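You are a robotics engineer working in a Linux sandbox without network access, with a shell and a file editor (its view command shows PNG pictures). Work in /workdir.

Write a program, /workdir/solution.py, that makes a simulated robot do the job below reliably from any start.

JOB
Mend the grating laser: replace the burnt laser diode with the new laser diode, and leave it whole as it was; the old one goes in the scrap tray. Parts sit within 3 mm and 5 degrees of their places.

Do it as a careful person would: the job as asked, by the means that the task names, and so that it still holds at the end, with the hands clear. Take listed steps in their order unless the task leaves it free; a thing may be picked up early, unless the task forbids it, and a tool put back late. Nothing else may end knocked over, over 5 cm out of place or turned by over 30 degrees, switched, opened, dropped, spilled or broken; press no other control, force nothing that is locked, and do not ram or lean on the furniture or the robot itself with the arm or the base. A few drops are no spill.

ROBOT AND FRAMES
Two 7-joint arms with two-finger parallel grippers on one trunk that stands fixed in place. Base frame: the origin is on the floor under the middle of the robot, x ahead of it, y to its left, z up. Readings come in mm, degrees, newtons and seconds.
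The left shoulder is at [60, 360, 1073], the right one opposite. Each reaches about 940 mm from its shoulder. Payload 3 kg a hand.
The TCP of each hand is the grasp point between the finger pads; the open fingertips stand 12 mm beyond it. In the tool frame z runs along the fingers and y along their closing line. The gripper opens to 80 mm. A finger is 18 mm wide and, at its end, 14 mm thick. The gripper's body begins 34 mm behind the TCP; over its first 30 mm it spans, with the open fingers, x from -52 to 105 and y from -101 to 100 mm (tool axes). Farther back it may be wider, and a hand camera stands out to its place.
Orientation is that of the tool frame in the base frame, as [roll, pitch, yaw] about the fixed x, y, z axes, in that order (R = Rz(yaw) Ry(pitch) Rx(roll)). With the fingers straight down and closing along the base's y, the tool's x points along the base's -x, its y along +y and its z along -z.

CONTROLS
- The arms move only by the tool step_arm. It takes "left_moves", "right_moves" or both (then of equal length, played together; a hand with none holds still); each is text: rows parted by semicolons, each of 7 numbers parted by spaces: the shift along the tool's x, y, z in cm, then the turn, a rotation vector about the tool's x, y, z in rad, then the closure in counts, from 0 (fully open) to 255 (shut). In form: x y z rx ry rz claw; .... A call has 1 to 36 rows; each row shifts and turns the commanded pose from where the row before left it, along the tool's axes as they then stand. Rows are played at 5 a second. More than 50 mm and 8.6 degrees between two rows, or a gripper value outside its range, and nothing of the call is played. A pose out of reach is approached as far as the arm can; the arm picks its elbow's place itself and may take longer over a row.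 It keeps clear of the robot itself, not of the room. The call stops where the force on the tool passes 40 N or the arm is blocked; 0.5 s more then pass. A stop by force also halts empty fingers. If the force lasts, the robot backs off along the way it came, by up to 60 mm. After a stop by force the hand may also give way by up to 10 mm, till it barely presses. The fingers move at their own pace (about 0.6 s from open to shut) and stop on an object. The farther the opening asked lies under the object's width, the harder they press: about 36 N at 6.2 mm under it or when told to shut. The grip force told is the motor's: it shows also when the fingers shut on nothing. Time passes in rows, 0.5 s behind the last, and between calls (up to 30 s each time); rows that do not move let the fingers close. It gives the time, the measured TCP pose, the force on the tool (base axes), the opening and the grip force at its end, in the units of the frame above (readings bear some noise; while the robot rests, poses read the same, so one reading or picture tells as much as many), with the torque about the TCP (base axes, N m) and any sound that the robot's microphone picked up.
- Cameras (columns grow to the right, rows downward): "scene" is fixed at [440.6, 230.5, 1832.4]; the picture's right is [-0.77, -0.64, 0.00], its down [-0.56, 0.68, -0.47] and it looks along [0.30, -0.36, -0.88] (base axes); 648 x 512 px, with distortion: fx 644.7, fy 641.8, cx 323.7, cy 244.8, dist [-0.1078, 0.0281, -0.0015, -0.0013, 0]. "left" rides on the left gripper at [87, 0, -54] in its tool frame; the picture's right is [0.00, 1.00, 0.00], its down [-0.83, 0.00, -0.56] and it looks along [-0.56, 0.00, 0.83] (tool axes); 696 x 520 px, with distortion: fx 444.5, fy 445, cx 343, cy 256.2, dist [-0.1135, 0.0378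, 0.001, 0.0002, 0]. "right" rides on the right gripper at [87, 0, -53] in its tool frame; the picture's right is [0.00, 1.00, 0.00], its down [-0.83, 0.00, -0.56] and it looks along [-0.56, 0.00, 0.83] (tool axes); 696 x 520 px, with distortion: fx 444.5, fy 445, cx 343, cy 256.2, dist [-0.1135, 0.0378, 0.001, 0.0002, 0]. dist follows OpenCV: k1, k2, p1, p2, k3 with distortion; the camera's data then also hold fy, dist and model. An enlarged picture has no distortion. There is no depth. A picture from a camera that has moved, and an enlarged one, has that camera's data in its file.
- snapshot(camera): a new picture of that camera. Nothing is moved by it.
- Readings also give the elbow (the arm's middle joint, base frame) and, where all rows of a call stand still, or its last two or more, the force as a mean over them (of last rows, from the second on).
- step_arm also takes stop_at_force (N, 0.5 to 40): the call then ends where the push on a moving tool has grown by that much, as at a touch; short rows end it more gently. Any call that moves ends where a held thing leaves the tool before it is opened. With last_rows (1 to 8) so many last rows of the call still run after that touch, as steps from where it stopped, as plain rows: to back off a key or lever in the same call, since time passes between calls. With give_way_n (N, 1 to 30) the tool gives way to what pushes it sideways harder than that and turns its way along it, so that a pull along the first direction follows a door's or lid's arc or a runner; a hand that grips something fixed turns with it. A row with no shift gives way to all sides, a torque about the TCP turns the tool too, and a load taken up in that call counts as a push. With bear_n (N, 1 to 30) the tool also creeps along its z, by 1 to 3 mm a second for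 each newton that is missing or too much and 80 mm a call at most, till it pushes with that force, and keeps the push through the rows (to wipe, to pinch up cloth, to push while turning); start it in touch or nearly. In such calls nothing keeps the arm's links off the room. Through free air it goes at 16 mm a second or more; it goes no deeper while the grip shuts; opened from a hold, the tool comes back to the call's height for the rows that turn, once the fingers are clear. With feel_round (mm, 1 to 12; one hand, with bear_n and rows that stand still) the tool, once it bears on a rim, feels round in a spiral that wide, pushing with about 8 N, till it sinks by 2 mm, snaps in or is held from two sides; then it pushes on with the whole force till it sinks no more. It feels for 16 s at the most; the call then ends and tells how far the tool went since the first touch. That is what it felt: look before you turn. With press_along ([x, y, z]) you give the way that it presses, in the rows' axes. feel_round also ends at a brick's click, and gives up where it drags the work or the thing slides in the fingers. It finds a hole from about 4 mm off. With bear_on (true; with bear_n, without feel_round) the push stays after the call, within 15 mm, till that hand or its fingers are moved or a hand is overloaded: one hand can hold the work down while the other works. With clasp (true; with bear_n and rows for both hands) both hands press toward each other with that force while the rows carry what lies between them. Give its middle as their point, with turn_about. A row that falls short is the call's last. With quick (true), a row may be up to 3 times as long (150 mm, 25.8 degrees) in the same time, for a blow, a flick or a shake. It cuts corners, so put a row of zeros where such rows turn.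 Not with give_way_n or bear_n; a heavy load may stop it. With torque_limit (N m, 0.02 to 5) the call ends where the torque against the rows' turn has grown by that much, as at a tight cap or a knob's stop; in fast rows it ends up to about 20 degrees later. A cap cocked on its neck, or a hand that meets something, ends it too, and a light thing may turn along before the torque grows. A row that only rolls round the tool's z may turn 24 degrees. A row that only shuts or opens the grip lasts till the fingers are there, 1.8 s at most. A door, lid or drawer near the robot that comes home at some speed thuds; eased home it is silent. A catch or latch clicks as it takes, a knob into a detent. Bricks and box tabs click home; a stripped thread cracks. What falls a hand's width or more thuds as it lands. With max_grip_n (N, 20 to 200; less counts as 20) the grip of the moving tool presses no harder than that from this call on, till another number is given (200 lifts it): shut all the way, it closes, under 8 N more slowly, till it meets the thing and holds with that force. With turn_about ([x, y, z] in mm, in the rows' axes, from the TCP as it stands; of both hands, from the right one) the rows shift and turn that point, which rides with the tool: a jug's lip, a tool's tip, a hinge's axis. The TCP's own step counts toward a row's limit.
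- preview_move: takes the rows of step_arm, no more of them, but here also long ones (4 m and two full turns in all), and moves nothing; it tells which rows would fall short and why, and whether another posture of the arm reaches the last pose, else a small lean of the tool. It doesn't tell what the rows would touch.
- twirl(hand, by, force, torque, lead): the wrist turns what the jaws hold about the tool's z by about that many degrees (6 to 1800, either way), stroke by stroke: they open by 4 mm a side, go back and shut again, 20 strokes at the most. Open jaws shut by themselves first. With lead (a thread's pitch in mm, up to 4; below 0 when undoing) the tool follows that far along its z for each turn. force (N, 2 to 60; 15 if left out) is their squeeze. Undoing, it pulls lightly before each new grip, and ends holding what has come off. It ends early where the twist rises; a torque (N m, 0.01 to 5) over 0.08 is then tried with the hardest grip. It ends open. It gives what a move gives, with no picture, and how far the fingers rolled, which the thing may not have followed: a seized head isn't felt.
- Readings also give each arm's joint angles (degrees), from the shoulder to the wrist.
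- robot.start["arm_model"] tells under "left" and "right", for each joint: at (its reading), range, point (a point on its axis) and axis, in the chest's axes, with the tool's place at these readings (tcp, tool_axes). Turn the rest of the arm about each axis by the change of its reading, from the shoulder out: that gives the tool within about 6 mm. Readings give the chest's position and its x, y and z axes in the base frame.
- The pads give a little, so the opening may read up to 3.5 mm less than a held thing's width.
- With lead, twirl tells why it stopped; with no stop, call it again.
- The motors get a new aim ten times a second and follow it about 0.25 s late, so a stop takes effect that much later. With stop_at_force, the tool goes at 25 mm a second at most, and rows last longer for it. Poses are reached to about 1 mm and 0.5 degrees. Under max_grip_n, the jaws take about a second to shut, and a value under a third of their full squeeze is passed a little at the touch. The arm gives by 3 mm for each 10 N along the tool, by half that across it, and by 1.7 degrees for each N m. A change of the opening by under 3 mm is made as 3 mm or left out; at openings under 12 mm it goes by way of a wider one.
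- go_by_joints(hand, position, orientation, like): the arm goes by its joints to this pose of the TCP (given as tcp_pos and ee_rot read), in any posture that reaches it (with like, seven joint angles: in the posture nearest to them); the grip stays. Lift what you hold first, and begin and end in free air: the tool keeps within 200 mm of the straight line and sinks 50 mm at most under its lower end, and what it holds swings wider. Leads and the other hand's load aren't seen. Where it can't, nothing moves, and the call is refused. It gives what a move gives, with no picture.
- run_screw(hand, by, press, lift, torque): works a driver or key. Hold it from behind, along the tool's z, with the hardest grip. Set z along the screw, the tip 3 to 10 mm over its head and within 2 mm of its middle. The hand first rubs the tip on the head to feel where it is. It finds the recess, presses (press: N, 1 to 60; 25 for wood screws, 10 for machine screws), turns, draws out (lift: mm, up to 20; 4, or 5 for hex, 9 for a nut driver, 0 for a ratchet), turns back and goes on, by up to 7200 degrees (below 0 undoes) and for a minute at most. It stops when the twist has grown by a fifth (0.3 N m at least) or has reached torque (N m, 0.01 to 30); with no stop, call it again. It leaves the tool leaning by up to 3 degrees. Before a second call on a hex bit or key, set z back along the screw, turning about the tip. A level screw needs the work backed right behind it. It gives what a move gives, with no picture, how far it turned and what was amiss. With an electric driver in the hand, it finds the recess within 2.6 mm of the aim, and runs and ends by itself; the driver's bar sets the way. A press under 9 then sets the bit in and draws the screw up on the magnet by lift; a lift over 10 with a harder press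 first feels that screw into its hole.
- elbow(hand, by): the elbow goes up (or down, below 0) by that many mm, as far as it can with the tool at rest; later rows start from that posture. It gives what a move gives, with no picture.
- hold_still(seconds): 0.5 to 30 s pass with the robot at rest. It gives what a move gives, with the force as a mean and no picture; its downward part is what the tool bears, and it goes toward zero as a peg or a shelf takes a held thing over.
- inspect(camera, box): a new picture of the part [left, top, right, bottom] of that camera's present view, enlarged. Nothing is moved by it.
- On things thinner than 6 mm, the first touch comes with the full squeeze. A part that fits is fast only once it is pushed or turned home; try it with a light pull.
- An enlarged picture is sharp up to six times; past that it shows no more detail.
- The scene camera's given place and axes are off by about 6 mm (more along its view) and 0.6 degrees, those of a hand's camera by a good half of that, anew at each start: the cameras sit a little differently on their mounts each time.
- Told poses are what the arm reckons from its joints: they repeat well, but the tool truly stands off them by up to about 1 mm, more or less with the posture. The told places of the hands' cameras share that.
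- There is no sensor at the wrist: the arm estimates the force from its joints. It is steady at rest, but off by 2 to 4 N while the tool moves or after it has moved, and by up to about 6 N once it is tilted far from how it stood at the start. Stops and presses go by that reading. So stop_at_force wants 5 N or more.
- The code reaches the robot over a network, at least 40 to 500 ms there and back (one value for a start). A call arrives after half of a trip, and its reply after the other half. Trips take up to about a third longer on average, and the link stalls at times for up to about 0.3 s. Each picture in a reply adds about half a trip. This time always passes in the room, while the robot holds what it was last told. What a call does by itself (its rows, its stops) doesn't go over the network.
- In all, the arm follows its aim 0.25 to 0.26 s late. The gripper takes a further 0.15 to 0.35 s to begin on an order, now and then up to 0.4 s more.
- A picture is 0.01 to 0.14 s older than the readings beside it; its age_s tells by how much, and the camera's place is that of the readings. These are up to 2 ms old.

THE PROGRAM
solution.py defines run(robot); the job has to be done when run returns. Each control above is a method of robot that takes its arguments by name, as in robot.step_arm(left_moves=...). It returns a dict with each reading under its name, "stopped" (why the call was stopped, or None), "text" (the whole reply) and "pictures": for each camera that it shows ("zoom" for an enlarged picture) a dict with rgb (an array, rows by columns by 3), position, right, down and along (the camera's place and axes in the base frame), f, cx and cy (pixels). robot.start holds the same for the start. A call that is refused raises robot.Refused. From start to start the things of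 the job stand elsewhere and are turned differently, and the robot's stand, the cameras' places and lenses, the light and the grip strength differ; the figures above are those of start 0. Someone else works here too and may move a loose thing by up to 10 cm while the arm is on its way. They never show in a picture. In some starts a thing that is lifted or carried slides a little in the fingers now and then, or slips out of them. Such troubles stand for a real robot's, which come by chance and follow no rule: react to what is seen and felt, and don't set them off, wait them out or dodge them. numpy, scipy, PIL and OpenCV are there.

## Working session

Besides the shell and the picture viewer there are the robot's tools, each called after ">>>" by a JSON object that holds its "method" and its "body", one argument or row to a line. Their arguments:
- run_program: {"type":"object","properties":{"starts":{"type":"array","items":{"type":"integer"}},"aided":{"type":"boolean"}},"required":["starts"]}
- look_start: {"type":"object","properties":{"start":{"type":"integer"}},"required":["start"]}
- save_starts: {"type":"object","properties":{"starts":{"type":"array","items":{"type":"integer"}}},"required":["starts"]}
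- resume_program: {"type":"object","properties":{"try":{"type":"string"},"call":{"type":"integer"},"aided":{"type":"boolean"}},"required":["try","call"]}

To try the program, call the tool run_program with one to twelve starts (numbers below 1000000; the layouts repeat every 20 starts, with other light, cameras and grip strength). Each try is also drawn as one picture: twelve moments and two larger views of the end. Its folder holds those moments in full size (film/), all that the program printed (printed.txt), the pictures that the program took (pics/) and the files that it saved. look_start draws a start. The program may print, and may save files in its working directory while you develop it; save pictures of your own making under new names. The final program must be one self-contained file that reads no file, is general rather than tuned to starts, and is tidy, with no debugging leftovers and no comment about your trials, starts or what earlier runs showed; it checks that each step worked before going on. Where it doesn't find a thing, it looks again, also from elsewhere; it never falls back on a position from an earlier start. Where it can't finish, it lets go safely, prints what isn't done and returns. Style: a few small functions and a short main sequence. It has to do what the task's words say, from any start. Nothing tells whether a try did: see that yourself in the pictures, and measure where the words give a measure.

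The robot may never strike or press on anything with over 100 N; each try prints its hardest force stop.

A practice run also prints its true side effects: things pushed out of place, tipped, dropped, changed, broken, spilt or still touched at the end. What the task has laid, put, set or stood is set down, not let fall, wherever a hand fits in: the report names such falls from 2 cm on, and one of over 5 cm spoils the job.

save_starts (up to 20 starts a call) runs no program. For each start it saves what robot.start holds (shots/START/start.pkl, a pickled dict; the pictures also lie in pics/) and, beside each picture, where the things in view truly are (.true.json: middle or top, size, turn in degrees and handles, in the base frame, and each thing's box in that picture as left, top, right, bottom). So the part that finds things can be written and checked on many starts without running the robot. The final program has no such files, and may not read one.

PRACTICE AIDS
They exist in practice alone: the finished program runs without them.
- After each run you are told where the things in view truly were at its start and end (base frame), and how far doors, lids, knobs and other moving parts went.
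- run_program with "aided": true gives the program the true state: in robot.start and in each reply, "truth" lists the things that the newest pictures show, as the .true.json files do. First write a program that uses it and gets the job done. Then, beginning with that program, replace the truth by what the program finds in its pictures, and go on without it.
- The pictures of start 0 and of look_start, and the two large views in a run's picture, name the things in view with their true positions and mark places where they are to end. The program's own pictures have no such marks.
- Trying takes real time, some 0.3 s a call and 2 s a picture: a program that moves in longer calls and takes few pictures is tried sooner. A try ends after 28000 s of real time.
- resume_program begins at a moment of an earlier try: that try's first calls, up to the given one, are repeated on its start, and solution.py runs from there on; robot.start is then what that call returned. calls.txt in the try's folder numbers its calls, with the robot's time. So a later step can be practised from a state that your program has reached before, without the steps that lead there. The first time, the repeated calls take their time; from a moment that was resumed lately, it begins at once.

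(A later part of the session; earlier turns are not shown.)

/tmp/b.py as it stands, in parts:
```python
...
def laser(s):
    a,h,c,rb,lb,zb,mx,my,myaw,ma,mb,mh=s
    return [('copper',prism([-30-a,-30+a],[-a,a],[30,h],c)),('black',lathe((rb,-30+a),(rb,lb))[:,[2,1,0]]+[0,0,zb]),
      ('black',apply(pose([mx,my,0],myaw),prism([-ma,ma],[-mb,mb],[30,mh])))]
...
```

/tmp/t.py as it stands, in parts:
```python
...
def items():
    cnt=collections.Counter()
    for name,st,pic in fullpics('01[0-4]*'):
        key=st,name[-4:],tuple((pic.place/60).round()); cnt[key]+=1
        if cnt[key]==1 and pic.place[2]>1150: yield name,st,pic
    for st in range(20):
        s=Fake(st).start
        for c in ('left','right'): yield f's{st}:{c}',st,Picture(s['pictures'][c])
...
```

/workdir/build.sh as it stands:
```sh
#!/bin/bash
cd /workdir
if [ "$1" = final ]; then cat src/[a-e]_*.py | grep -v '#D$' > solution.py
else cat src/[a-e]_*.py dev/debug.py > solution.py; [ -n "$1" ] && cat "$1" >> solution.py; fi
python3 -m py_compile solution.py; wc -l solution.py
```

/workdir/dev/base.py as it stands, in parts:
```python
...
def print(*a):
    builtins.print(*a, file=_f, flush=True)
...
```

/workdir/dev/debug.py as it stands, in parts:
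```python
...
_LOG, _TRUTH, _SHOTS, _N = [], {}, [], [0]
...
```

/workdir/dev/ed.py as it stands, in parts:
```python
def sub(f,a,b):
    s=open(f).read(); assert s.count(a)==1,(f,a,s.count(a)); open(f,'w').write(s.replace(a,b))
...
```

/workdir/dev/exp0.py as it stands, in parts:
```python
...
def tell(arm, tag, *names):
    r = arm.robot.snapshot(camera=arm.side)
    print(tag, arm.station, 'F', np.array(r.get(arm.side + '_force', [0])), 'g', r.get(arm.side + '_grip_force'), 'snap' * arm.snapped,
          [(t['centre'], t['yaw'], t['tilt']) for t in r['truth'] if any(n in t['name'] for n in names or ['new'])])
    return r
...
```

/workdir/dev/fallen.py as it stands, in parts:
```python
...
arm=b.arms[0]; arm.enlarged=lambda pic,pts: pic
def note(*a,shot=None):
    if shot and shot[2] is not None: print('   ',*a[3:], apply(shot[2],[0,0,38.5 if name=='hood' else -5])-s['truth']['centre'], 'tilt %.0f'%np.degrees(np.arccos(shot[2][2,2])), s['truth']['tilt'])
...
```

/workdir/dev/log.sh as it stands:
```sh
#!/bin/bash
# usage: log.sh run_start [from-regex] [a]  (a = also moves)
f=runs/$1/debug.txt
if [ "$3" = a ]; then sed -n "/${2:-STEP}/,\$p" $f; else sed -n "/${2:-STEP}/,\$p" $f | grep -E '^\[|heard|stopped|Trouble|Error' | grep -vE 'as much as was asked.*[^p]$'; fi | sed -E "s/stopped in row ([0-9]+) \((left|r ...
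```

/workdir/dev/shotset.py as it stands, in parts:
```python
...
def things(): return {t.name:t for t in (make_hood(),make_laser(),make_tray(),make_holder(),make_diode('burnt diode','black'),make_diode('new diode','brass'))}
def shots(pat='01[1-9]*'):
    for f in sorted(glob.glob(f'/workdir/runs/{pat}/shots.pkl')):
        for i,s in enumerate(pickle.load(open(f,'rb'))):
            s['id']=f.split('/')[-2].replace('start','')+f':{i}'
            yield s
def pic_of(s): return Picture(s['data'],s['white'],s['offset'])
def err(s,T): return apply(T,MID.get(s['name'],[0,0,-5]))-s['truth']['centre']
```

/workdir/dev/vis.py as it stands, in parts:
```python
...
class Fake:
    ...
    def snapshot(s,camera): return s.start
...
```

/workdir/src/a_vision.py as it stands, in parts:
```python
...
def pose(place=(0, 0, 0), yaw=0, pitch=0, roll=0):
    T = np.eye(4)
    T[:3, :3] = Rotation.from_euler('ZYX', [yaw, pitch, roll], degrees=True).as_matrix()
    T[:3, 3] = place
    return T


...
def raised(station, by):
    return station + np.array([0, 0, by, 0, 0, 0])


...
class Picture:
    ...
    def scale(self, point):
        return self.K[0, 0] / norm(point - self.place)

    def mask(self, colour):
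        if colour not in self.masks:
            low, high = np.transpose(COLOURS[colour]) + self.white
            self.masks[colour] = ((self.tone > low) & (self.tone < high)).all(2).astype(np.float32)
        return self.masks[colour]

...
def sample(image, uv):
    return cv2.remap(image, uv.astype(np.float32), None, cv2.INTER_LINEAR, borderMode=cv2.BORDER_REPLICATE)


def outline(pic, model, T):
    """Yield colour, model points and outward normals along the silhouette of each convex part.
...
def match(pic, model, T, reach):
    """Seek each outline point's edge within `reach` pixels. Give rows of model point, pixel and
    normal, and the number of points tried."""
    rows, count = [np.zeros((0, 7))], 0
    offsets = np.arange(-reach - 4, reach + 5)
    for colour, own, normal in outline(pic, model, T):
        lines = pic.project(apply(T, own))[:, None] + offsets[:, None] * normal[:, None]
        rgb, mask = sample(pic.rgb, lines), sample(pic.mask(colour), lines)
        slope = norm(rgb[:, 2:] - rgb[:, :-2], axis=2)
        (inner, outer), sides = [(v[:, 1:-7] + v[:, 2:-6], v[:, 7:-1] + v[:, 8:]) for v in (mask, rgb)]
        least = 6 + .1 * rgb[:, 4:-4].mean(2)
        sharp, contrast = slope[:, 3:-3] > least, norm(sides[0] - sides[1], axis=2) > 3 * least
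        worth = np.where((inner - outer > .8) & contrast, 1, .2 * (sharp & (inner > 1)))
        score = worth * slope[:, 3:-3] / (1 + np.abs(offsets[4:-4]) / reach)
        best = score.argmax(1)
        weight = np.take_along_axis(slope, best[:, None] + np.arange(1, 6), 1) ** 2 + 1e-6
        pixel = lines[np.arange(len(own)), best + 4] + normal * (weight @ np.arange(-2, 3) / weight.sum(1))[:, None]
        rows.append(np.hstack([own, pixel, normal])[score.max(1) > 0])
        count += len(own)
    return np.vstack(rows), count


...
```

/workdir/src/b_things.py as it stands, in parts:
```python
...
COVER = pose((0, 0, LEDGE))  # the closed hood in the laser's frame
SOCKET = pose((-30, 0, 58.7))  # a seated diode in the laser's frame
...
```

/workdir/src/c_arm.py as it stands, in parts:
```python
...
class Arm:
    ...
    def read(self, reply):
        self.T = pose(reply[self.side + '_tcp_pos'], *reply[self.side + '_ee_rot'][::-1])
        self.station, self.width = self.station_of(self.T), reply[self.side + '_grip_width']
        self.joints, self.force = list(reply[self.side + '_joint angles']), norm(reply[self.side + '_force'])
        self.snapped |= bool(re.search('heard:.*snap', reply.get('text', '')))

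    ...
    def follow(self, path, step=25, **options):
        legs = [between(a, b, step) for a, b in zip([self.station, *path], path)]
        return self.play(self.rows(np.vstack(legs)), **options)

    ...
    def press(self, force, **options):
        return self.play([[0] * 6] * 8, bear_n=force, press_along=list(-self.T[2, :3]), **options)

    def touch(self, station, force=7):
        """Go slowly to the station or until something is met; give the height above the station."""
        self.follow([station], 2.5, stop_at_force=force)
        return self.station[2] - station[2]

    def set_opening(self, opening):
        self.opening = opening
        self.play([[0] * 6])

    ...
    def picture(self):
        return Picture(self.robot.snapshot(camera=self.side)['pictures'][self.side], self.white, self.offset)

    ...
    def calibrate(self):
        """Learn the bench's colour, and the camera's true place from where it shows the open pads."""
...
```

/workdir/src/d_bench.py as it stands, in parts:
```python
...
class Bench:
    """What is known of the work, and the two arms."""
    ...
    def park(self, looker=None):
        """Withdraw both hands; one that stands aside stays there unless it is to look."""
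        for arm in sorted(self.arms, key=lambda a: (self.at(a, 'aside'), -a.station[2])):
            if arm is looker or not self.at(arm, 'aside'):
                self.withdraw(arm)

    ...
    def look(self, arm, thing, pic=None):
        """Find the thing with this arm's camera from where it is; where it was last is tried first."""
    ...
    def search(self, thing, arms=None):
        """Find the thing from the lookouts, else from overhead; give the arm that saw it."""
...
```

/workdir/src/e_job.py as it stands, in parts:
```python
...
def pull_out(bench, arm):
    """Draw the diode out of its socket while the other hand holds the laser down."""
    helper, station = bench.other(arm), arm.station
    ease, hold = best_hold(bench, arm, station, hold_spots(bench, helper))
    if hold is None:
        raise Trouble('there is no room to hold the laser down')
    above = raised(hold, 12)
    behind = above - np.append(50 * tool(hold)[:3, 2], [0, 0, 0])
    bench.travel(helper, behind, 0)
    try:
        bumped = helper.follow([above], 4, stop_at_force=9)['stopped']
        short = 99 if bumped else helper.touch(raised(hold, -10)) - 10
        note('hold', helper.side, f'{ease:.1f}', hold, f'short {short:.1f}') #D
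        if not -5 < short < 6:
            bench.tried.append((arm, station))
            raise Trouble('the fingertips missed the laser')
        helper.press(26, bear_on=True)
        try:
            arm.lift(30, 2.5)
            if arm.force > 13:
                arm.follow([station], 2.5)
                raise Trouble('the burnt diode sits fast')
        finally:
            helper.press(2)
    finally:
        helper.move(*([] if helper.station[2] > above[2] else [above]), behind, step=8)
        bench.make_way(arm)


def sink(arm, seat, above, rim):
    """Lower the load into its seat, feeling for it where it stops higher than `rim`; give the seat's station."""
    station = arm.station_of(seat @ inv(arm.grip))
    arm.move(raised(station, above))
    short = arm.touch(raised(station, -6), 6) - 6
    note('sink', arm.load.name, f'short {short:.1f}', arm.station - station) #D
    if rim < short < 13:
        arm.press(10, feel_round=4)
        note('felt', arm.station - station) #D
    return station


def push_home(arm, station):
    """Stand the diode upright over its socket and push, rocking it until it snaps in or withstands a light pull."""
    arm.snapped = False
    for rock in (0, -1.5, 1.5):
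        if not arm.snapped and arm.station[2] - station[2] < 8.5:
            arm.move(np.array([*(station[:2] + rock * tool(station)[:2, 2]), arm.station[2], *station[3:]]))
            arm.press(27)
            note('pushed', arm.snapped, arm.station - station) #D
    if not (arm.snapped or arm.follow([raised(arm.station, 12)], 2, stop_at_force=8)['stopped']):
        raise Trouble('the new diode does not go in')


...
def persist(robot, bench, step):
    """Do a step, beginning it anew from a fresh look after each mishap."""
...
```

View /tmp/m.png

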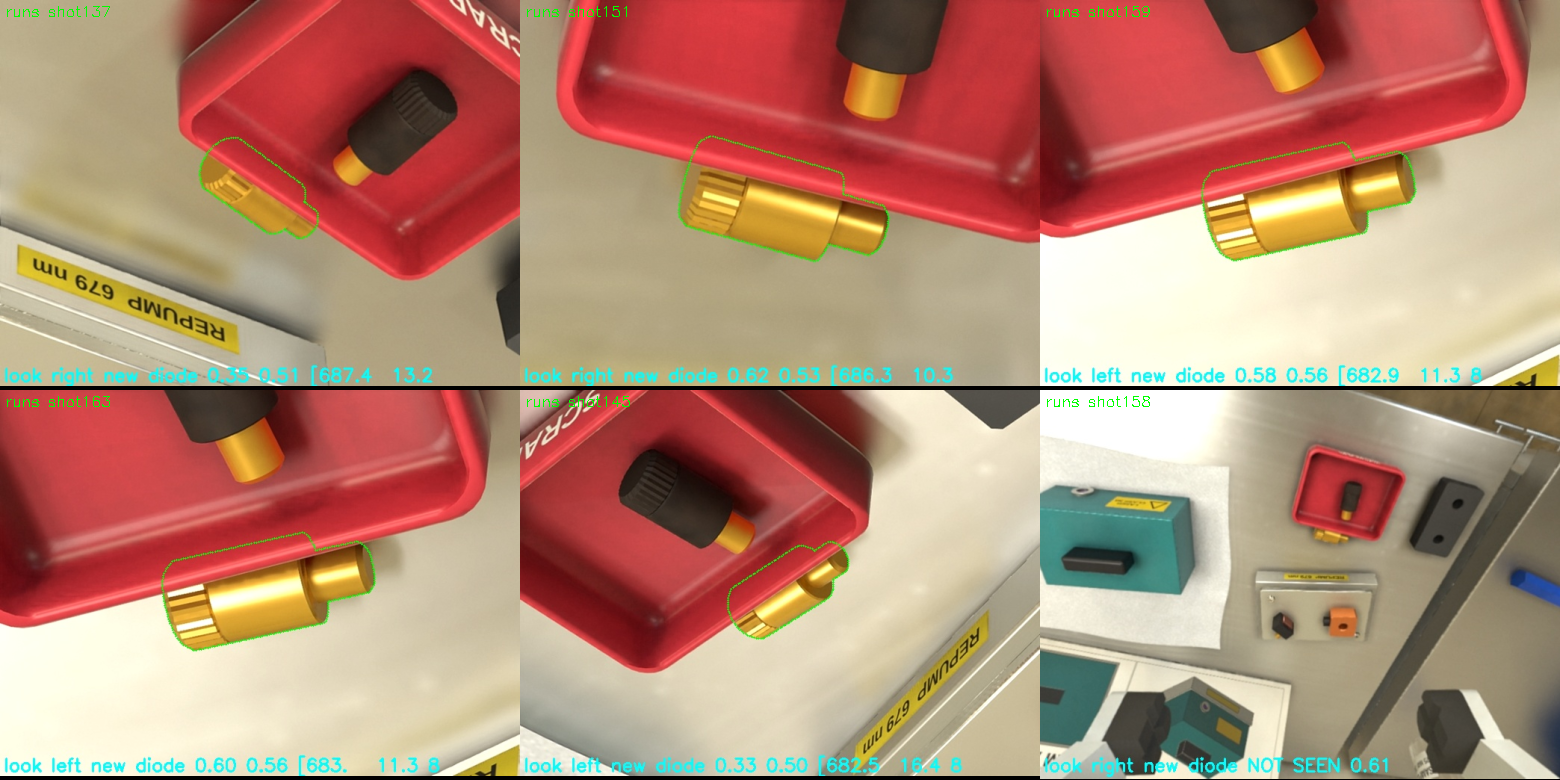

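```bash
cd /workdir; grep -nE "^(34[6-9]|350|37[4-7])[ :.]" runs/022_start22/calls.txt | cut -c1-700; head -c 600 runs/022_start22/calls.txt; cat runs/022_start22/printed.txt | tail -20; W=200 dev/log.sh 022_start22 "STEP fit_new_diode 4" a | head -50
```

```text
346:346 562.0 s step_arm
347:347 564.3 s step_arm
348:348 566.4 s step_arm
349:349 567.4 s step_arm
350:350 568.7 s step_arm
374:374 604.1 s step_arm
375:375 605.7 s step_arm
376:376 606.7 s step_arm
377:377 608.0 s step_arm
1 3.1 s step_arm
2 6.2 s step_arm
3 6.4 s snapshot
4 7.3 s snapshot
5 8.2 s snapshot
6 9.7 s inspect
7 12.7 s step_arm
8 15.2 s step_arm
9 15.4 s snapshot
10 16.1 s inspect
11 17.3 s inspect
12 18.6 s inspect
13 19.6 s snapshot
14 19.9 s preview_move
15 24.4 s step_arm
16 29.2 s step_arm
17 29.4 s snapshot
18 30.3 s preview_move
19 32.0 s step_arm
20 33.5 s step_arm
21 36.2 s step_arm
22 37.5 s step_arm
23 37.7 s snapshot
24 40.5 s step_arm
25 42.6 s step_arm
26 45.1 s step_arm
27 46.7 s step_arm
28 47.8 s step_arm
29 49.1 s step_arm
30 54.2 s step_arm
31 54.4 s snapshot
32 54.7 s snapshot
33 open_laser: the hood left the fingers
open_laser: the hood left the fingers
open_laser: the hood left the fingers
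scrap_burnt_diode: the burnt diode left the fingers
scrap_burnt_diode: the burnt diode left the fingers
fit_new_diode: the new diode left the fingers
fit_new_diode: the new diode left the fingers
fit_new_diode: the right hand did not get through: stopped in row 2 (right hand): the force on the tool passed its limit at 40 N (the readings are fro
fit_new_diode: the right hand did not get through: stopped in row 2 (right hand): the force on the tool passed its limit at 40 N (the readings are fro
close_laser: the hood is not where it was seen
close_laser: the hood is not where it was seen
close_laser: the fingers missed the hood
close_laser: the fingers missed the hood
close_laser: the fingers missed the hood
close_laser: the fingers missed the hood
Not done: putting the hood back
[380] STEP fit_new_diode 4 
[380] in socket new diode [-0.7 0.2 -0.3] 
[382] look right laser 0.92 0.83 [767.7 -109.6 869.3] yaw -121.9 ERR [4.7 1.4 -0.7] ty -122.0 s92
[384] look right new diode 0.35 0.78 [779.1 -88. 931.9] yaw -122.4 ERR [0.1 -2. 2.9] ty -168.0 s93
[385] look right laser 0.92 0.83 [767.8 -109.4 869.1] yaw -121.8 ERR [4.8 1.6 -0.9] ty -122.0 s94
[386] way new diode right 10.5 [774. -93.2 936.9 45.6 44. 0. ] 25 74 
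 <387> r t 622.7 n 21 [774.9 -92.4 998.9] [179.8 44. -134.6] F [2. 1. -1.3] w 79.9 J [33 31 -14 97 68 24 -79] 
[389] look right new diode 0.67 0.68 [779.4 -84.7 927.9] yaw -125.1 ERR [0.4 1.3 -1.1] ty -168.0 s95
[389] look right laser 0.66 0.66 [763.7 -110.4 868.7] yaw -122.5 ERR [0.7 0.6 -1.3] ty -122.0 s96
[390] way new diode right 13.7 [775.2 -90.6 932.9 54.9 44. 0. ] 25 70 
 <391> r t 626.3 n 1 [774.9 -92.4 998.9] [179.8 44.3 -134.5] F [1.9 1. -0.6] w 25.2 J [33 31 -14 97 68 24 -80] 
 <392> r t 628.0 n 5 [775.2 -91.1 956.8] [180. 44.2 -125.2] F [2.6 0.7 -1.2] w 25.2 J [28 35 -10 95 71 30 -91] 
 <393> r t 630.7 n 10 [775.8 -90.1 933.4] [180. 43.7 -125.2] F [3.2 -0.2 -0.6] w 25.2 J [27 37 -9 94 73 29 -93] sf7 
 <394> r t 632.0 n 1 [775.6 -90. 933.5] [180. 43.7 -125.1] F [2.9 -0.2 -0.3] w 15.0 J [27 37 -9 94 72 29 -93] 
[394] take new diode short 0.5 width 15.0 
[394] in socket new diode [-0.1 -0.5 0.6] 
 <395> r t 633.3 n 3 [775.6 -90. 933.5] [180. 43.7 -125.1] F [2.9 -0.1 -0.3] w 15.0 J [27 37 -9 94 72 29 -93] 
 <396> r t 635.6 n 8 [775.8 -90.2 933.3] [-179.7 44.5 -124.9] F [-3.4 0.1 26.6] w 15.0 J [26 38 -8 94 74 29 -95] {'bear_n': 27} 
[396] pushed False [0.2 -0.2 -0.2 0.2 0.8 -0.3] 
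 <397> r t 636.9 n 3 [775.8 -90.2 933.2] [-179.7 44.2 -124.9] F [0. 1.1 27.4] w 15.0 J [27 38 -8 94 73 29 -94] 
 <398> r t 639.2 n 8 [775.8 -90.2 933.2] [-179.7 44.2 -124.9] F [0.4 1.2 25.8] w 15.0 J [27 38 -8 94 73 29 -94] {'bear_n': 27} 
[398] pushed False [0.2 -0.2 -0.3 0.2 0.5 -0.3] 
 <399> r t 640.5 n 3 [775.8 -90.2 933.2] [-179.7 43.8 -124.9] F [-1.9 -0.7 26.2] w 15.0 J [27 38 -8 94 73 29 -94] 
 <400> r t 642.8 n 8 [775.8 -90.2 933.2] [-179.7 43.8 -124.9] F [-2.3 -0.7 27.7] w 15.0 J [27 38 -8 94 73 29 -94] {'bear_n': 27} 
[400] pushed False [0.2 -0.2 -0.3 0.2 0.1 -0.3] 
 <401> r t 643.9 n 7 [776. -90.1 933.4] [179.7 43.2 -125.3] F [3. -0.3 -0.2] w 15.0 J [27 37 -8 94 71 29 -92] sf8 TOUCH2 
 <402> r t 645.2 n 1 [775.2 -89.7 932.3] [179.7 42.7 -125.3] F [3.5 -0.7 -0.2] w 23.8 J [27 37 -9 94 70 29 -91] 
 <403> r t 647.3 n 7 [775.7 -89.4 977.2] [179.7 42.7 -125.3] F [2.9 0.1 -1. ] w 23.8 J [28 33 -10 94 65 31 -86] 
[405] look right new diode 0.65 0.51 [777. -88.3 927.2] yaw 47.8 ERR [-2. -2.3 -1.8] ty -168.0 tilt 1 s97
[405] look right laser 0.77 0.77 [762.6 -111.6 869.5] yaw -121.9 ERR [-0.4 -0.6 -0.5] ty -122.0 s98
[405] in socket new diode [2.6 -0.1 -1. ] 
[405] STEP close_laser 0 
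 <406> r t 650.4 n 3 [775.8 -89.5 977.1] [179.7 42.7 -125.3] F [2.9 0.2 -1.1] w 23.8 J [28 33 -10 94 65 31 -86] 
 <407> r t 656.0 n 22 [504.1 -342.9 1204.4] [180. 7.8 -138.1] F [1. -1. -1.3] w 79.9 J [28 -27 -22 126 -6 73 -34] 
 <408> r t 657.4 n 3 [503.9 -342.9 1202.4] [180. 7.8 -138.1] F [0.5 -1. -0.8] w 79.9 J [28 -27 -22 126 -6 73 -34] 
[410] look right hood 0.38 0.33 [793. -361.6 903.2] yaw 29.6 z [-0.16, 0.233, 0.959] ERR [-35.1 -11.6 35.2] ty -150.0 tilt 146 s99
[411] look right hood 0.34 0.33 [866. -340.3 892.6] yaw 55.6 z [0.537, 0.008, 0.844] ERR [64.6 1. 20.1] ty -150.0 tilt 146 s100
[412] look right hood 0.34 0.34 [852.2 -346.6 896.7] yaw -99.5 z [0.431, 0.019, 0.902] ERR [46.8 -4.9 26.4] ty -150.0 tilt 146 s101
[412] look right hood NOT SEEN 0.45 s102
[413] look right hood 0.36 0.44 [957.5 -352. 893.1] yaw 89.3 z [-0.041, 0.007, 0.999] ERR [134. -10.7 26.6] ty -150.0 tilt 146 s103
[414] look right hood 0.36 0.45 [957.3 -351.9 893.3] yaw 89.4 z [-0.041, 0.005, 0.999] ERR [133.7 -10.7 26.7] ty -150.0 tilt 146 s104
[415] look right hood 0.31 0.30 [957.6 -346.4 893.1] yaw 102.1 z [-0.024, -0.121, 0.992] ERR [134.6 -10.1 26.3] ty -150.0 tilt 146 s105
[415] look right hood NOT SEEN 0.5 s106
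 <416> l t 667.3 n 21 [503.7 115.8 1200.5] [179.9 7.8 137.8] F [-0.8 0.5 0.5] w 79.6 J [23 -15 5 118 3 70 -16] 
[418] look left hood 0.56 0.47 [810.8 -323.6 887.7] yaw -149.4 z [-0.136, 0.207, 0.969] ERR [-16.4 25.3 20. ] ty -150.0 tilt 146 s107
[420] look right laser 0.92 0.80 [766.1 -110.7 870.8] yaw -121.9 ERR [3.1 0.3 0.8] ty -122.0 s108
[421] way hood right 10.6 [801. -308.8 957.5 30.8 0.6 -14.3] 32 16 
 <422> l t 674.9 n 19 [508.5 540.2 1181.7] [-179.9 0.4 149.8] F [0. 0.7 0.9] w 79.6 J [4 -16 -23 118 -6 76 -47] 
 <423> r t 679.4 n 19 [800.7 -307.8 1017.4] [-165.7 0.6 -149. ] F [0.4 -1. -0.1] w 79.9 J [24 37 -24 79 2 60 -26] 
[425] look right hood 0.30 0.35 [877. -340. 884.5] yaw 78.1 z [0.571, 0.003, 0.821] ERR [76.9 1.1 11.1] ty -150.0 tilt 146 s109
```

```bash
cd /workdir; cat dev/exp0.py; cat dev/ed.py; grep -n "hardest\|force stop" -r runs/022_start22/*.txt | head
```

```text
class _R:
    def __init__(s, robot):
        s.robot, s.Refused = robot, robot.Refused
        s.start = dict(robot.start)
        s.start.update({'chest position': [0, 0, 1073.], 'arm_model': {'left': {'point': [[60, 360, 0]]}, 'right': {'point': [[60, -360, 0]]}}})
    def __getattr__(s, n): return getattr(s.robot, n)
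def tell(arm, tag, *names):
    r = arm.robot.snapshot(camera=arm.side)
    print(tag, arm.station, 'F', np.array(r.get(arm.side + '_force', [0])), 'g', r.get(arm.side + '_grip_force'), 'snap' * arm.snapped,
          [(t['centre'], t['yaw'], t['tilt']) for t in r['truth'] if any(n in t['name'] for n in names or ['new'])])
    return r
def run(robot):
    robot = _Spy(_R(robot))
    try: exp(robot, Arm(robot, 'right'), Arm(robot, 'left'))
    except Exception: print(traceback.format_exc()[-600:])
def sub(f,a,b):
    s=open(f).read(); assert s.count(a)==1,(f,a,s.count(a)); open(f,'w').write(s.replace(a,b))
A='src/a_vision.py'; C='src/c_arm.py'; D='src/d_bench.py'; B='src/b_things.py'; J='src/e_job.py'
```

```bash
cd /workdir; cat > /tmp/e1.py <<'E'
def exp(robot, r, l):
    r.opening = r.width
    r.opening = 24.0
    x = tell(r, 'start')
    cv2.imwrite('v0.jpg', x['pictures']['right']['rgb'][:, :, ::-1])
    rep = r.follow([raised(r.station, 45)] * 3, 10)
    print(rep['text'][:900])
    tell(r, 'after')
    for k in range(8):
        rep = r.follow([raised(r.station, 1.5)] * 3, 10)
        print(k, r.station, rep['right_force'], rep['right_wrist_torque'], (rep['stopped'] or '')[:80])
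    tell(r, 'end')
E
cat dev/exp0.py /tmp/e1.py > /tmp/e.py; ./build.sh /tmp/e.py
```

```text
1232 solution.py
```

>>> {"method": "resume_program", "body": {
  "try": "022_start22",
  "call": 348,
  "aided": true
}}

```text
start 22: the program ran to its end; ended at 580 s after 12 calls; force stops 0; side effects: none; picture: runs/023_start22/film.png
truly, at the start (base frame, mm): grating laser middle [765.0, -111.0, 895.0], turned -121.0 degrees; laser hood middle [764.0, -111.0, 932.0], turned -121.0 degrees; new laser diode middle [675.0, -48.0, 878.0], turned -6.0 degrees; ecdl scrap top [591.0, -135.0, 874.0], turned -90.0 degrees; ball driver middle [647.0, 163.0, 881.0], turned 80.0 degrees; diode holder middle [590.0, -32.0, 879.0], turned -90.0 degrees; scrap tray middle [591.0, -135.0, 881.0], turned -90.0 degrees; white lint-free cloth middle [732.0, -348.0, 871.0], its own corners [[615.0, -479.0, 874.0], [854.0, -467.0, 871.0], [844.0, -225.0, 871.0], [605.0, -237.0, 871.0]], 100% lying open
truly, at the end (base frame, mm): grating laser middle [763.0, -111.0, 895.0], turned -122.0 degrees; laser hood middle [822.0, -341.0, 905.0], turned -150.0 degrees; new laser diode middle [779.0, -86.0, 924.0], turned -168.0 degrees; scrap tray middle [591.0, -135.0, 881.0], turned -90.0 degrees; diode holder middle [590.0, -32.0, 879.0], turned -90.0 degrees; laser leaflet middle [987.0, -234.0, 1003.0], turned -90.0 degrees; ball driver middle [647.0, 163.0, 881.0], turned 80.0 degrees; white lint-free cloth middle [734.0, -348.0, 871.0], its own corners [[615.0, -476.0, 874.0], [853.0, -469.0, 871.0], [848.0, -229.0, 871.0], [610.0, -235.0, 871.0]], 100% lying open; top tool cabinet drawer middle [732.0, -290.0, 744.0], slid to 0.0 (shut 0.0, open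 445.0); cap middle [970.0, 150.0, 999.0], turned 0.0 degrees; lab bottle middle [970.0, 150.0, 938.0], turned 0.0 degrees; second tool cabinet drawer middle [732.0, -290.0, 609.0], slid to 0.0 (shut 0.0, open 445.0)
truly, parts that move: top tool cabinet drawer slides from 0 (shut) to 445 (open) mm: 0 at the start, 0 to 0 on the way, 0 at the end; second tool cabinet drawer slides from 0 (shut) to 445 (open) mm: 0 at the start, 0 to 0 on the way, 0 at the end; top optics cabinet drawer slides from 0 (shut) to 445 (open) mm: 0 at the start, 0 to 0 on the way, 0 at the end; third tool cabinet drawer slides from 0 (shut) to 445 (open) mm: 0 at the start, 0 to 0 on the way, 0 at the end
start [772.5 -88.5 932.6  20.9  39.1   0.2] F [0] g None  [([779.0, -86.0, 924.0], -168.0, 1)]
t: 568.8
left_tcp_pos: [509.1, 540.0, 1184.1]
left_ee_rot: [-179.9, -0.1, 150.1]
left_force: [0.7, -0.2, 0.1]
left_mean force: [0.8, -0.22, 0.1]
left_wrist_torque: [0.02, 0.05, 0.09]
left_grip_width: 79.6
left_grip_force: 0.0
left_joint angles: [6.1, -15.6, -24.7, 117.3, -6.7, 77.2, -46.2]
left_elbow: [51.0, 395.8, 1397.9]
right_tcp_pos: [774.2, -85.2, 959.7]
right_ee_rot: [179.6, 37.7, -159.2]
right_force: [0.6, 1.0, -0.8]
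right_mean force: [0.53, 0.97, -0.73]
right_wrist_torque: [-0.12, -0.16, 0.08]
right_grip_width: 24.1
right_grip_force: 0.0
right_joint angles: [38.9, 35.7, -17.0, 100.2, 36.9, 9.4, -27.3]
right_elbow: [267.9, -223.0, 1283.9]
right joints allow a turn about the tool's z of: [160.0, -250.0]
chest position: [0.2, -0.1, 1073.1]
chest axes: [[1.0, 0.0, 0.0], [0.0, 1.0, 0.0], [0.0, 0.0, 1.0]]
after [774.2 -85.2 959.7  20.8  37.7   0.4] F [0] g None  [([779.0, -86.0, 924.0], -168.0, 1)]
0 [774.2 -85.4 960.8  20.8  37.7   0.4] [1.2, 0.8, -1.0] [-0.08, -0.08, 0.11] 
1 [774.4 -85.5 962.3  20.8  37.7   0.4] [1.1, 1.0, -1.2] [-0.12, -0.11, 0.11] 
2 [774.1 -85.7 964.3  20.8  37.7   0.4] [0.8, 0.9, -1.5] [-0.1, -0.18, 0.09] 
3 [774.4 -85.7 965.2  20.8  37.7   0.4] [0.6, 1.0, -2.0] [-0.09, -0.22, 0.07] 
4 [774.4 -85.7 967.7  20.8  37.7   0.4] [0.9, 0.8, -1.8] [-0.08, -0.14, 0.07] 
5 [774.2 -85.5 968.4  20.8  37.7   0.4] [1.2, 0.4, -1.8] [-0.06, -0.11, 0.09] 
6 [774.3 -85.5 969.8  20.8  37.7   0.4] [1.0, 0.6, -2.0] [-0.07, -0.17, 0.06] 
7 [774.3 -85.8 971.2  20.8  37.7   0.4] [1.0, 0.7, -2.0] [-0.04, -0.16, 0.07] 
end [774.3 -85.8 971.2  20.8  37.7   0.4] F [0] g None  [([779.0, -86.0, 924.0], -168.0, 1)]
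```

```bash
cd /workdir; for r in 019_start13 019_start3 019_start7 020_start18 021_start16 014_start1 014_start2; do [ -f runs/$r/debug.txt ] && { echo $r; grep -A4 -B2 "pushed True" runs/$r/debug.txt | cut -c1-170; }; done; cat runs/023_start22/debug.txt | cut -c1-200 | head -5
```

```text
019_start13
    <216> r t 353.8 n 3 [753.2 102.1 941.4] [-179.7   50.   174.7] F [-3.2  1.4 -0.3] w 15.0 J [ 70  61 -49  80   0  19  59]  
    <217> r t 356.0 n 8 [753.6 102.  934.7] [179.3  51.2 173.9] F [-5.6 -4.4 25.7] w 15.0 J [ 71  62 -50  80   0  17  61] {'bear_n': 27}  heard: snap
[217] pushed True [ 0.2 -0.   0.1 -0.6  1.1  0.8] 
    <218> r t 358.2 n 1 [753.6 101.9 934.8] [179.2  51.2 173.8] F [-0.5 -0.3  2.6] w 23.9 J [ 71  62 -50  80   0  17  61]  
    <219> r t 360.2 n 7 [754.6 102.6 963.7] [-179.9   50.3  174.5] F [-1.2  0.6  0.4] w 23.9 J [ 71  59 -49  80  -1  20  58]  
    <220> r t 361.6 n 4 [754.  101.3 979.1] [179.   50.8 173.6] F [-1.1  1.5  0.7] w 23.9 J [ 71  58 -50  81  -1  20  58]  
[222] look right new diode 0.70 0.67 [760.6 100.6 928.9] yaw -6.5 z [0.0, 0.0, 1.0]   ERR [-0.4 -0.4 -0.1] tyaw 150.0 tilt 1 shot061
019_start3
    <131> l t 244.3 n 3 [770.5  59.4 940.4] [-179.7   50.    79.3] F [-3.   2.5  1.7] w 15.2 J [  -1   53   23   69   36   64 -106]  
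    <132> l t 246.7 n 8 [770.5  59.5 933.1] [179.8  50.2  79.1] F [-9.5  5.9 21.5] w 15.2 J [  -2   53   23   69   36   63 -106] {'bear_n': 27}  heard: snap
[132] pushed True [-0.1  0.2 -2.7 -0.1  0.6  0.2] 
    <133> l t 248.8 n 1 [770.4  59.5 933. ] [179.8  50.2  79.1] F [0.4 1.7 0.1] w 24.0 J [  -2   53   23   70   36   63 -106]  
    <134> l t 250.9 n 7 [771.   58.5 965.9] [179.9  49.5  79.2] F [-0.5  0.9 -0.5] w 24.0 J [  -2   51   23   69   36   65 -104]  
    <135> l t 252.4 n 4 [770.5  60.3 978. ] [-179.9   50.5   79.2] F [-0.3  0.1 -1.7] w 24.0 J [  -2   50   24   69   36   66 -104]  
[137] look left new diode 0.73 0.63 [769.5  51.4 928.7] yaw -110.3 z [0.0, 0.0, 1.0]   ERR [ 0.5 -0.6 -0.3] tyaw 50.0 tilt 2 shot029
019_start7
    <156> r t 312.1 n 3 [792.  -87.2 940. ] [179.8  50.8 117.5] F [ 1.8  2.8 -3.3] w 15.2 J [ 52  63 -40  60 -17  68 100]  
    <157> r t 314.6 n 8 [792.1 -87.1 930.2] [179.6  51.4 117.2] F [-2.7 -2.2 23. ] w 15.2 J [ 52  64 -40  59 -17  68 101] {'bear_n': 27}  heard: snap
[157] pushed True [ 0.6  0.3 -3.  -0.7  0.9  0.4] 
    <158> r t 316.7 n 1 [792.1 -87.  930.3] [179.7  51.5 117.2] F [ 0.1 -0.5  2.2] w 24.0 J [ 52  64 -40  59 -17  68 101]  
    <159> r t 319.0 n 7 [791.7 -88.  959.8] [179.8  51.  117.3] F [ 0.5  0.  -0.9] w 24.0 J [ 52  62 -40  60 -18  69  99]  
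    <160> r t 320.6 n 4 [791.3 -87.3 975.4] [179.8  51.5 117.3] F [ 1.   0.1 -0.9] w 24.0 J [ 53  61 -41  59 -18  70  98]  
[162] look right new diode 0.70 0.65 [795.6 -93.4 927.2] yaw -62.3 z [0.0, 0.0, 1.0]   ERR [-1.4  2.6 -1.8] tyaw 14.0 tilt 0 shot040
020_start18
021_start16
    <382> l t 703.3 n 3 [727.9 -13.5 937.7] [-179.4   44.1  135.4] F [ 2.8 -1.1 -3.2] w 15.0 J [ 17  38  19 100  46   2 -63]  
    <383> l t 705.6 n 8 [727.1 -13.4 932.2] [179.7  45.1 134.6] F [-5.8  0.8 27.1] w 14.9 J [ 14  39  22 100  47  -1 -66] {'bear_n': 27}  heard: snap
[383] pushed True [-0.  -0.  -0.7 -0.5  1.2  0.7] 
    <384> l t 707.8 n 1 [727.1 -13.3 932.1] [179.8  45.2 134.6] F [ 1.1 -0.1 -2.3] w 23.8 J [ 14  39  23 100  47  -1 -66]  
    <385> l t 709.9 n 7 [728.7 -13.6 958.5] [-179.8   43.9  135. ] F [ 0.9 -0.6 -2.9] w 23.8 J [ 19  35  16 100  44   4 -60]  
    <386> l t 711.4 n 4 [726.2 -12.9 977. ] [179.9  44.9 134.7] F [ 1.4 -0.2 -2. ] w 23.8 J [ 18  33  16 102  44   4 -60]  
[388] look left new diode 0.70 0.53 [731.6 -17.9 927.5] yaw -44.1 z [0.0, 0.0, 1.0]   ERR [-1.4  1.1 -1.5] tyaw 14.0 tilt 1 shot073
    <2> r t 568.8 n 7 [774.2 -85.2 959.7] [ 179.6   37.7 -159.2] F [ 0.6  1.  -0.8] w 24.1 J [ 39  36 -17 100  37   9 -27]  
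    <4> r t 570.4 n 3 [774.2 -85.4 960.8] [ 179.6   37.7 -159.2] F [ 1.2  0.8 -1. ] w 24.1 J [ 39  36 -17 100  37  10 -27]  
    <5> r t 571.7 n 3 [774.4 -85.5 962.3] [ 179.6   37.7 -159.2] F [ 1.1  1.  -1.2] w 24.1 J [ 39  35 -17 100  37  10 -27]  
    <6> r t 573.0 n 3 [774.1 -85.7 964.3] [ 179.6   37.7 -159.2] F [ 0.8  0.9 -1.5] w 24.1 J [ 39  35 -18 100  37  10 -27]  
    <7> r t 574.3 n 3 [774.4 -85.7 965.2] [ 179.6   37.7 -159.2] F [ 0.6  1.  -2. ] w 24.1 J [ 39  35 -18 100  36  10 -27]  
```

```bash
cd /workdir; grep -h -A3 "'bear_n': 2}" runs/019_start{13,3,7}/debug.txt | cut -c1-170;  grep -h -B2 "'bear_n': 2}" runs/019_start13/debug.txt | cut -c1-170; grep -h "hold " runs/019_start{13,3,7}/debug.txt; cat > /tmp/e1.py <<'E'
def exp(robot, r, l):
    r.opening = 0
    tell(r, 'start')
    for k in range(2):
        rep = r.press(2)
        print('eased', r.station, rep['right_force'], rep['t'], rep['stopped'])
    z = r.station[2]
    r.set_opening(24)
    print('open', r.station, r.force)
    for k in range(3):
        rep = r.follow([raised(r.station, 1.5)] * 3, 10)
        print(k, r.station, rep['right_force'], (rep['stopped'] or '')[:80])
    rep = r.follow([raised(r.station, 45)] * 3, 10)
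    tell(r, 'after')
E
cat dev/exp0.py /tmp/e1.py > /tmp/e.py; ./build.sh /tmp/e.py
```

```text
    <67> r t 112.2 n 8 [730.2  76.5 915.2] [-179.8   43.  -129.9] F [-1.1  1.9  1.3] w 0.0 J [ 24  45  14  91  38   5 -56] {'bear_n': 2} 
    <68> r t 115.0 n 11 [709.1  51.7 961.6] [-179.8   43.  -129.9] F [-1.1  0.6  0.5] w 0.0 J [ 21  35  16 100  39   6 -57]  
    <69> r t 116.2 n 3 [709.1  51.7 961.5] [-179.8   43.  -129.9] F [-1.2  0.7  0.5] w 0.0 J [ 21  35  16 100  39   6 -57]  
    <70> r t 122.0 n 20 [ 502.  -160.8 1202.5] [ 179.7    7.8 -137.8] F [-0.6 -0.2  0.2] w 79.6 J [ 27 -18  -3 121   2  70 -19]  
--
    <84> r t 150.8 n 8 [756.2  10.8 915.9] [ 180.    43.1 -137. ] F [-0.9 -2.9  1.1] w 0.0 J [ 19  43  15  94  38   3 -54] {'bear_n': 2} 
    <85> r t 153.8 n 11 [731.7 -12.2 963.3] [ 179.9   43.  -136.6] F [ 1.8 -2.6  1.9] w 0.0 J [ 15  33  17 103  39   4 -56]  
    <86> r t 155.1 n 3 [731.6 -12.1 963.2] [ 179.9   43.  -136.6] F [ 1.8 -2.5  1.8] w 0.0 J [ 15  33  17 103  39   4 -56]  
    <87> r t 160.4 n 20 [ 514.6 -207.4 1199.2] [-179.8    7.8 -138.1] F [ 1.4 -0.6 -1.5] w 80.0 J [ 20 -19  -2 122   2  70 -25]  
--
    <67> r t 128.4 n 8 [ 824.1 -127.2  914.5] [-179.8   30.4  -96.4] F [-3.7  1.3  2.4] w 0.0 J [  8  53   7  66  29  55 -88] {'bear_n': 2} 
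    <68> r t 131.5 n 11 [ 820.1 -151.1  967.4] [179.6  30.  -96.6] F [-2.3  0.6 -3.3] w 0.0 J [  6  47   6  67  28  60 -87]  
    <69> r t 132.9 n 3 [ 820.1 -151.1  967.3] [179.6  30.  -96.6] F [-2.2  0.5 -3.3] w 0.0 J [  6  47   6  67  28  60 -87]  
    <70> r t 138.7 n 21 [ 536.3 -354.4 1200.4] [-179.7    7.9 -138.1] F [-1.6  0.9 -0.2] w 79.6 J [  2 -19  -3 122   4  72 -44]  
    <65> r t 105.6 n 8 [730.1  76.4 915.2] [-179.6   43.8 -129.8] F [-7.2 -0.9 26.4] w 0.0 J [ 23  45  15  91  39   4 -58] {'bear_n': 26, 'bear_on': True} 
    <66> l t 110.0 n 15 [763.4 109.5 962.1] [-180.    44.    77.9] F [ 1.4  0.6 -0.7] w 15.1 J [  10   45    0   73   47   72 -111]   heard: pop
    <67> r t 112.2 n 8 [730.2  76.5 915.2] [-179.8   43.  -129.9] F [-1.1  1.9  1.3] w 0.0 J [ 24  45  14  91  38   5 -56] {'bear_n': 2} 
[64] hold right 3.9 [730.1  77.3 913.8  50.1  43.    0. ] short 1.4 
[81] hold right 8.2 [756.   11.  915.1  43.1  43.    0. ] short 0.8 
[64] hold right 6.3 [ 823.8 -126.8  914.    83.3   30.     0. ] short 0.5 
1234 solution.py
```

>>> {"method": "resume_program", "body": {
  "try": "022_start22",
  "call": 347,
  "aided": true
}}

```text
start 22: the program ran to its end; ended at 577 s after 9 calls; force stops 0; side effects: none; picture: runs/024_start22/film.png
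truly, at the start (base frame, mm): grating laser middle [765.0, -111.0, 895.0], turned -121.0 degrees; laser hood middle [764.0, -111.0, 932.0], turned -121.0 degrees; new laser diode middle [675.0, -48.0, 878.0], turned -6.0 degrees; ecdl scrap top [591.0, -135.0, 874.0], turned -90.0 degrees; ball driver middle [647.0, 163.0, 881.0], turned 80.0 degrees; diode holder middle [590.0, -32.0, 879.0], turned -90.0 degrees; scrap tray middle [591.0, -135.0, 881.0], turned -90.0 degrees; white lint-free cloth middle [732.0, -348.0, 871.0], its own corners [[615.0, -479.0, 874.0], [854.0, -467.0, 871.0], [844.0, -225.0, 871.0], [605.0, -237.0, 871.0]], 100% lying open
truly, at the end (base frame, mm): grating laser middle [763.0, -111.0, 895.0], turned -122.0 degrees; laser hood middle [822.0, -341.0, 905.0], turned -150.0 degrees; new laser diode middle [779.0, -86.0, 924.0], turned -168.0 degrees; scrap tray middle [591.0, -135.0, 881.0], turned -90.0 degrees; diode holder middle [590.0, -32.0, 879.0], turned -90.0 degrees; laser leaflet middle [987.0, -234.0, 1003.0], turned -90.0 degrees; ball driver middle [647.0, 163.0, 881.0], turned 80.0 degrees; white lint-free cloth middle [734.0, -348.0, 871.0], its own corners [[615.0, -476.0, 874.0], [853.0, -469.0, 871.0], [848.0, -229.0, 871.0], [610.0, -235.0, 871.0]], 100% lying open; cap middle [970.0, 150.0, 999.0], turned 0.0 degrees; lab bottle middle [970.0, 150.0, 938.0], turned 0.0 degrees; top tool cabinet drawer middle [732.0, -290.0, 744.0], slid to 0.0 (shut 0.0, open 445.0); second tool cabinet drawer middle [732.0, -290.0, 609.0], slid to 0.0 (shut 0.0, open 445.0)
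truly, parts that move: top tool cabinet drawer slides from 0 (shut) to 445 (open) mm: 0 at the start, 0 to 0 on the way, 0 at the end; second tool cabinet drawer slides from 0 (shut) to 445 (open) mm: 0 at the start, 0 to 0 on the way, 0 at the end; top optics cabinet drawer slides from 0 (shut) to 445 (open) mm: 0 at the start, 0 to 0 on the way, 0 at the end; third tool cabinet drawer slides from 0 (shut) to 445 (open) mm: 0 at the start, 0 to 0 on the way, 0 at the end
start [772.5 -88.4 932.6  20.9  39.1   0.2] F [0] g None  [([779.0, -86.0, 924.0], -168.0, 1)]
eased [772.9 -88.2 933.   21.   37.8   0.1] [-3.7, -5.0, 2.1] 566.8 None
eased [773.  -88.2 933.   21.   37.7   0.1] [-3.8, -5.1, 2.2] 569.1 None
open [772.9 -88.2 932.9  21.   37.8   0.1] 1.8973665961010278
0 [773.6 -85.7 932.4  21.   37.8   0.1] [1.7, 0.3, -1.3] 
1 [773.6 -85.5 934.3  21.   37.8   0.1] [1.5, -0.4, -1.3] 
2 [773.6 -85.7 935.4  21.   37.8   0.1] [1.6, -0.6, -1.5] 
after [773.5 -85.7 980.6  21.   37.8   0.1] F [0] g None  [([779.0, -86.0, 924.0], -168.0, 2)]
```

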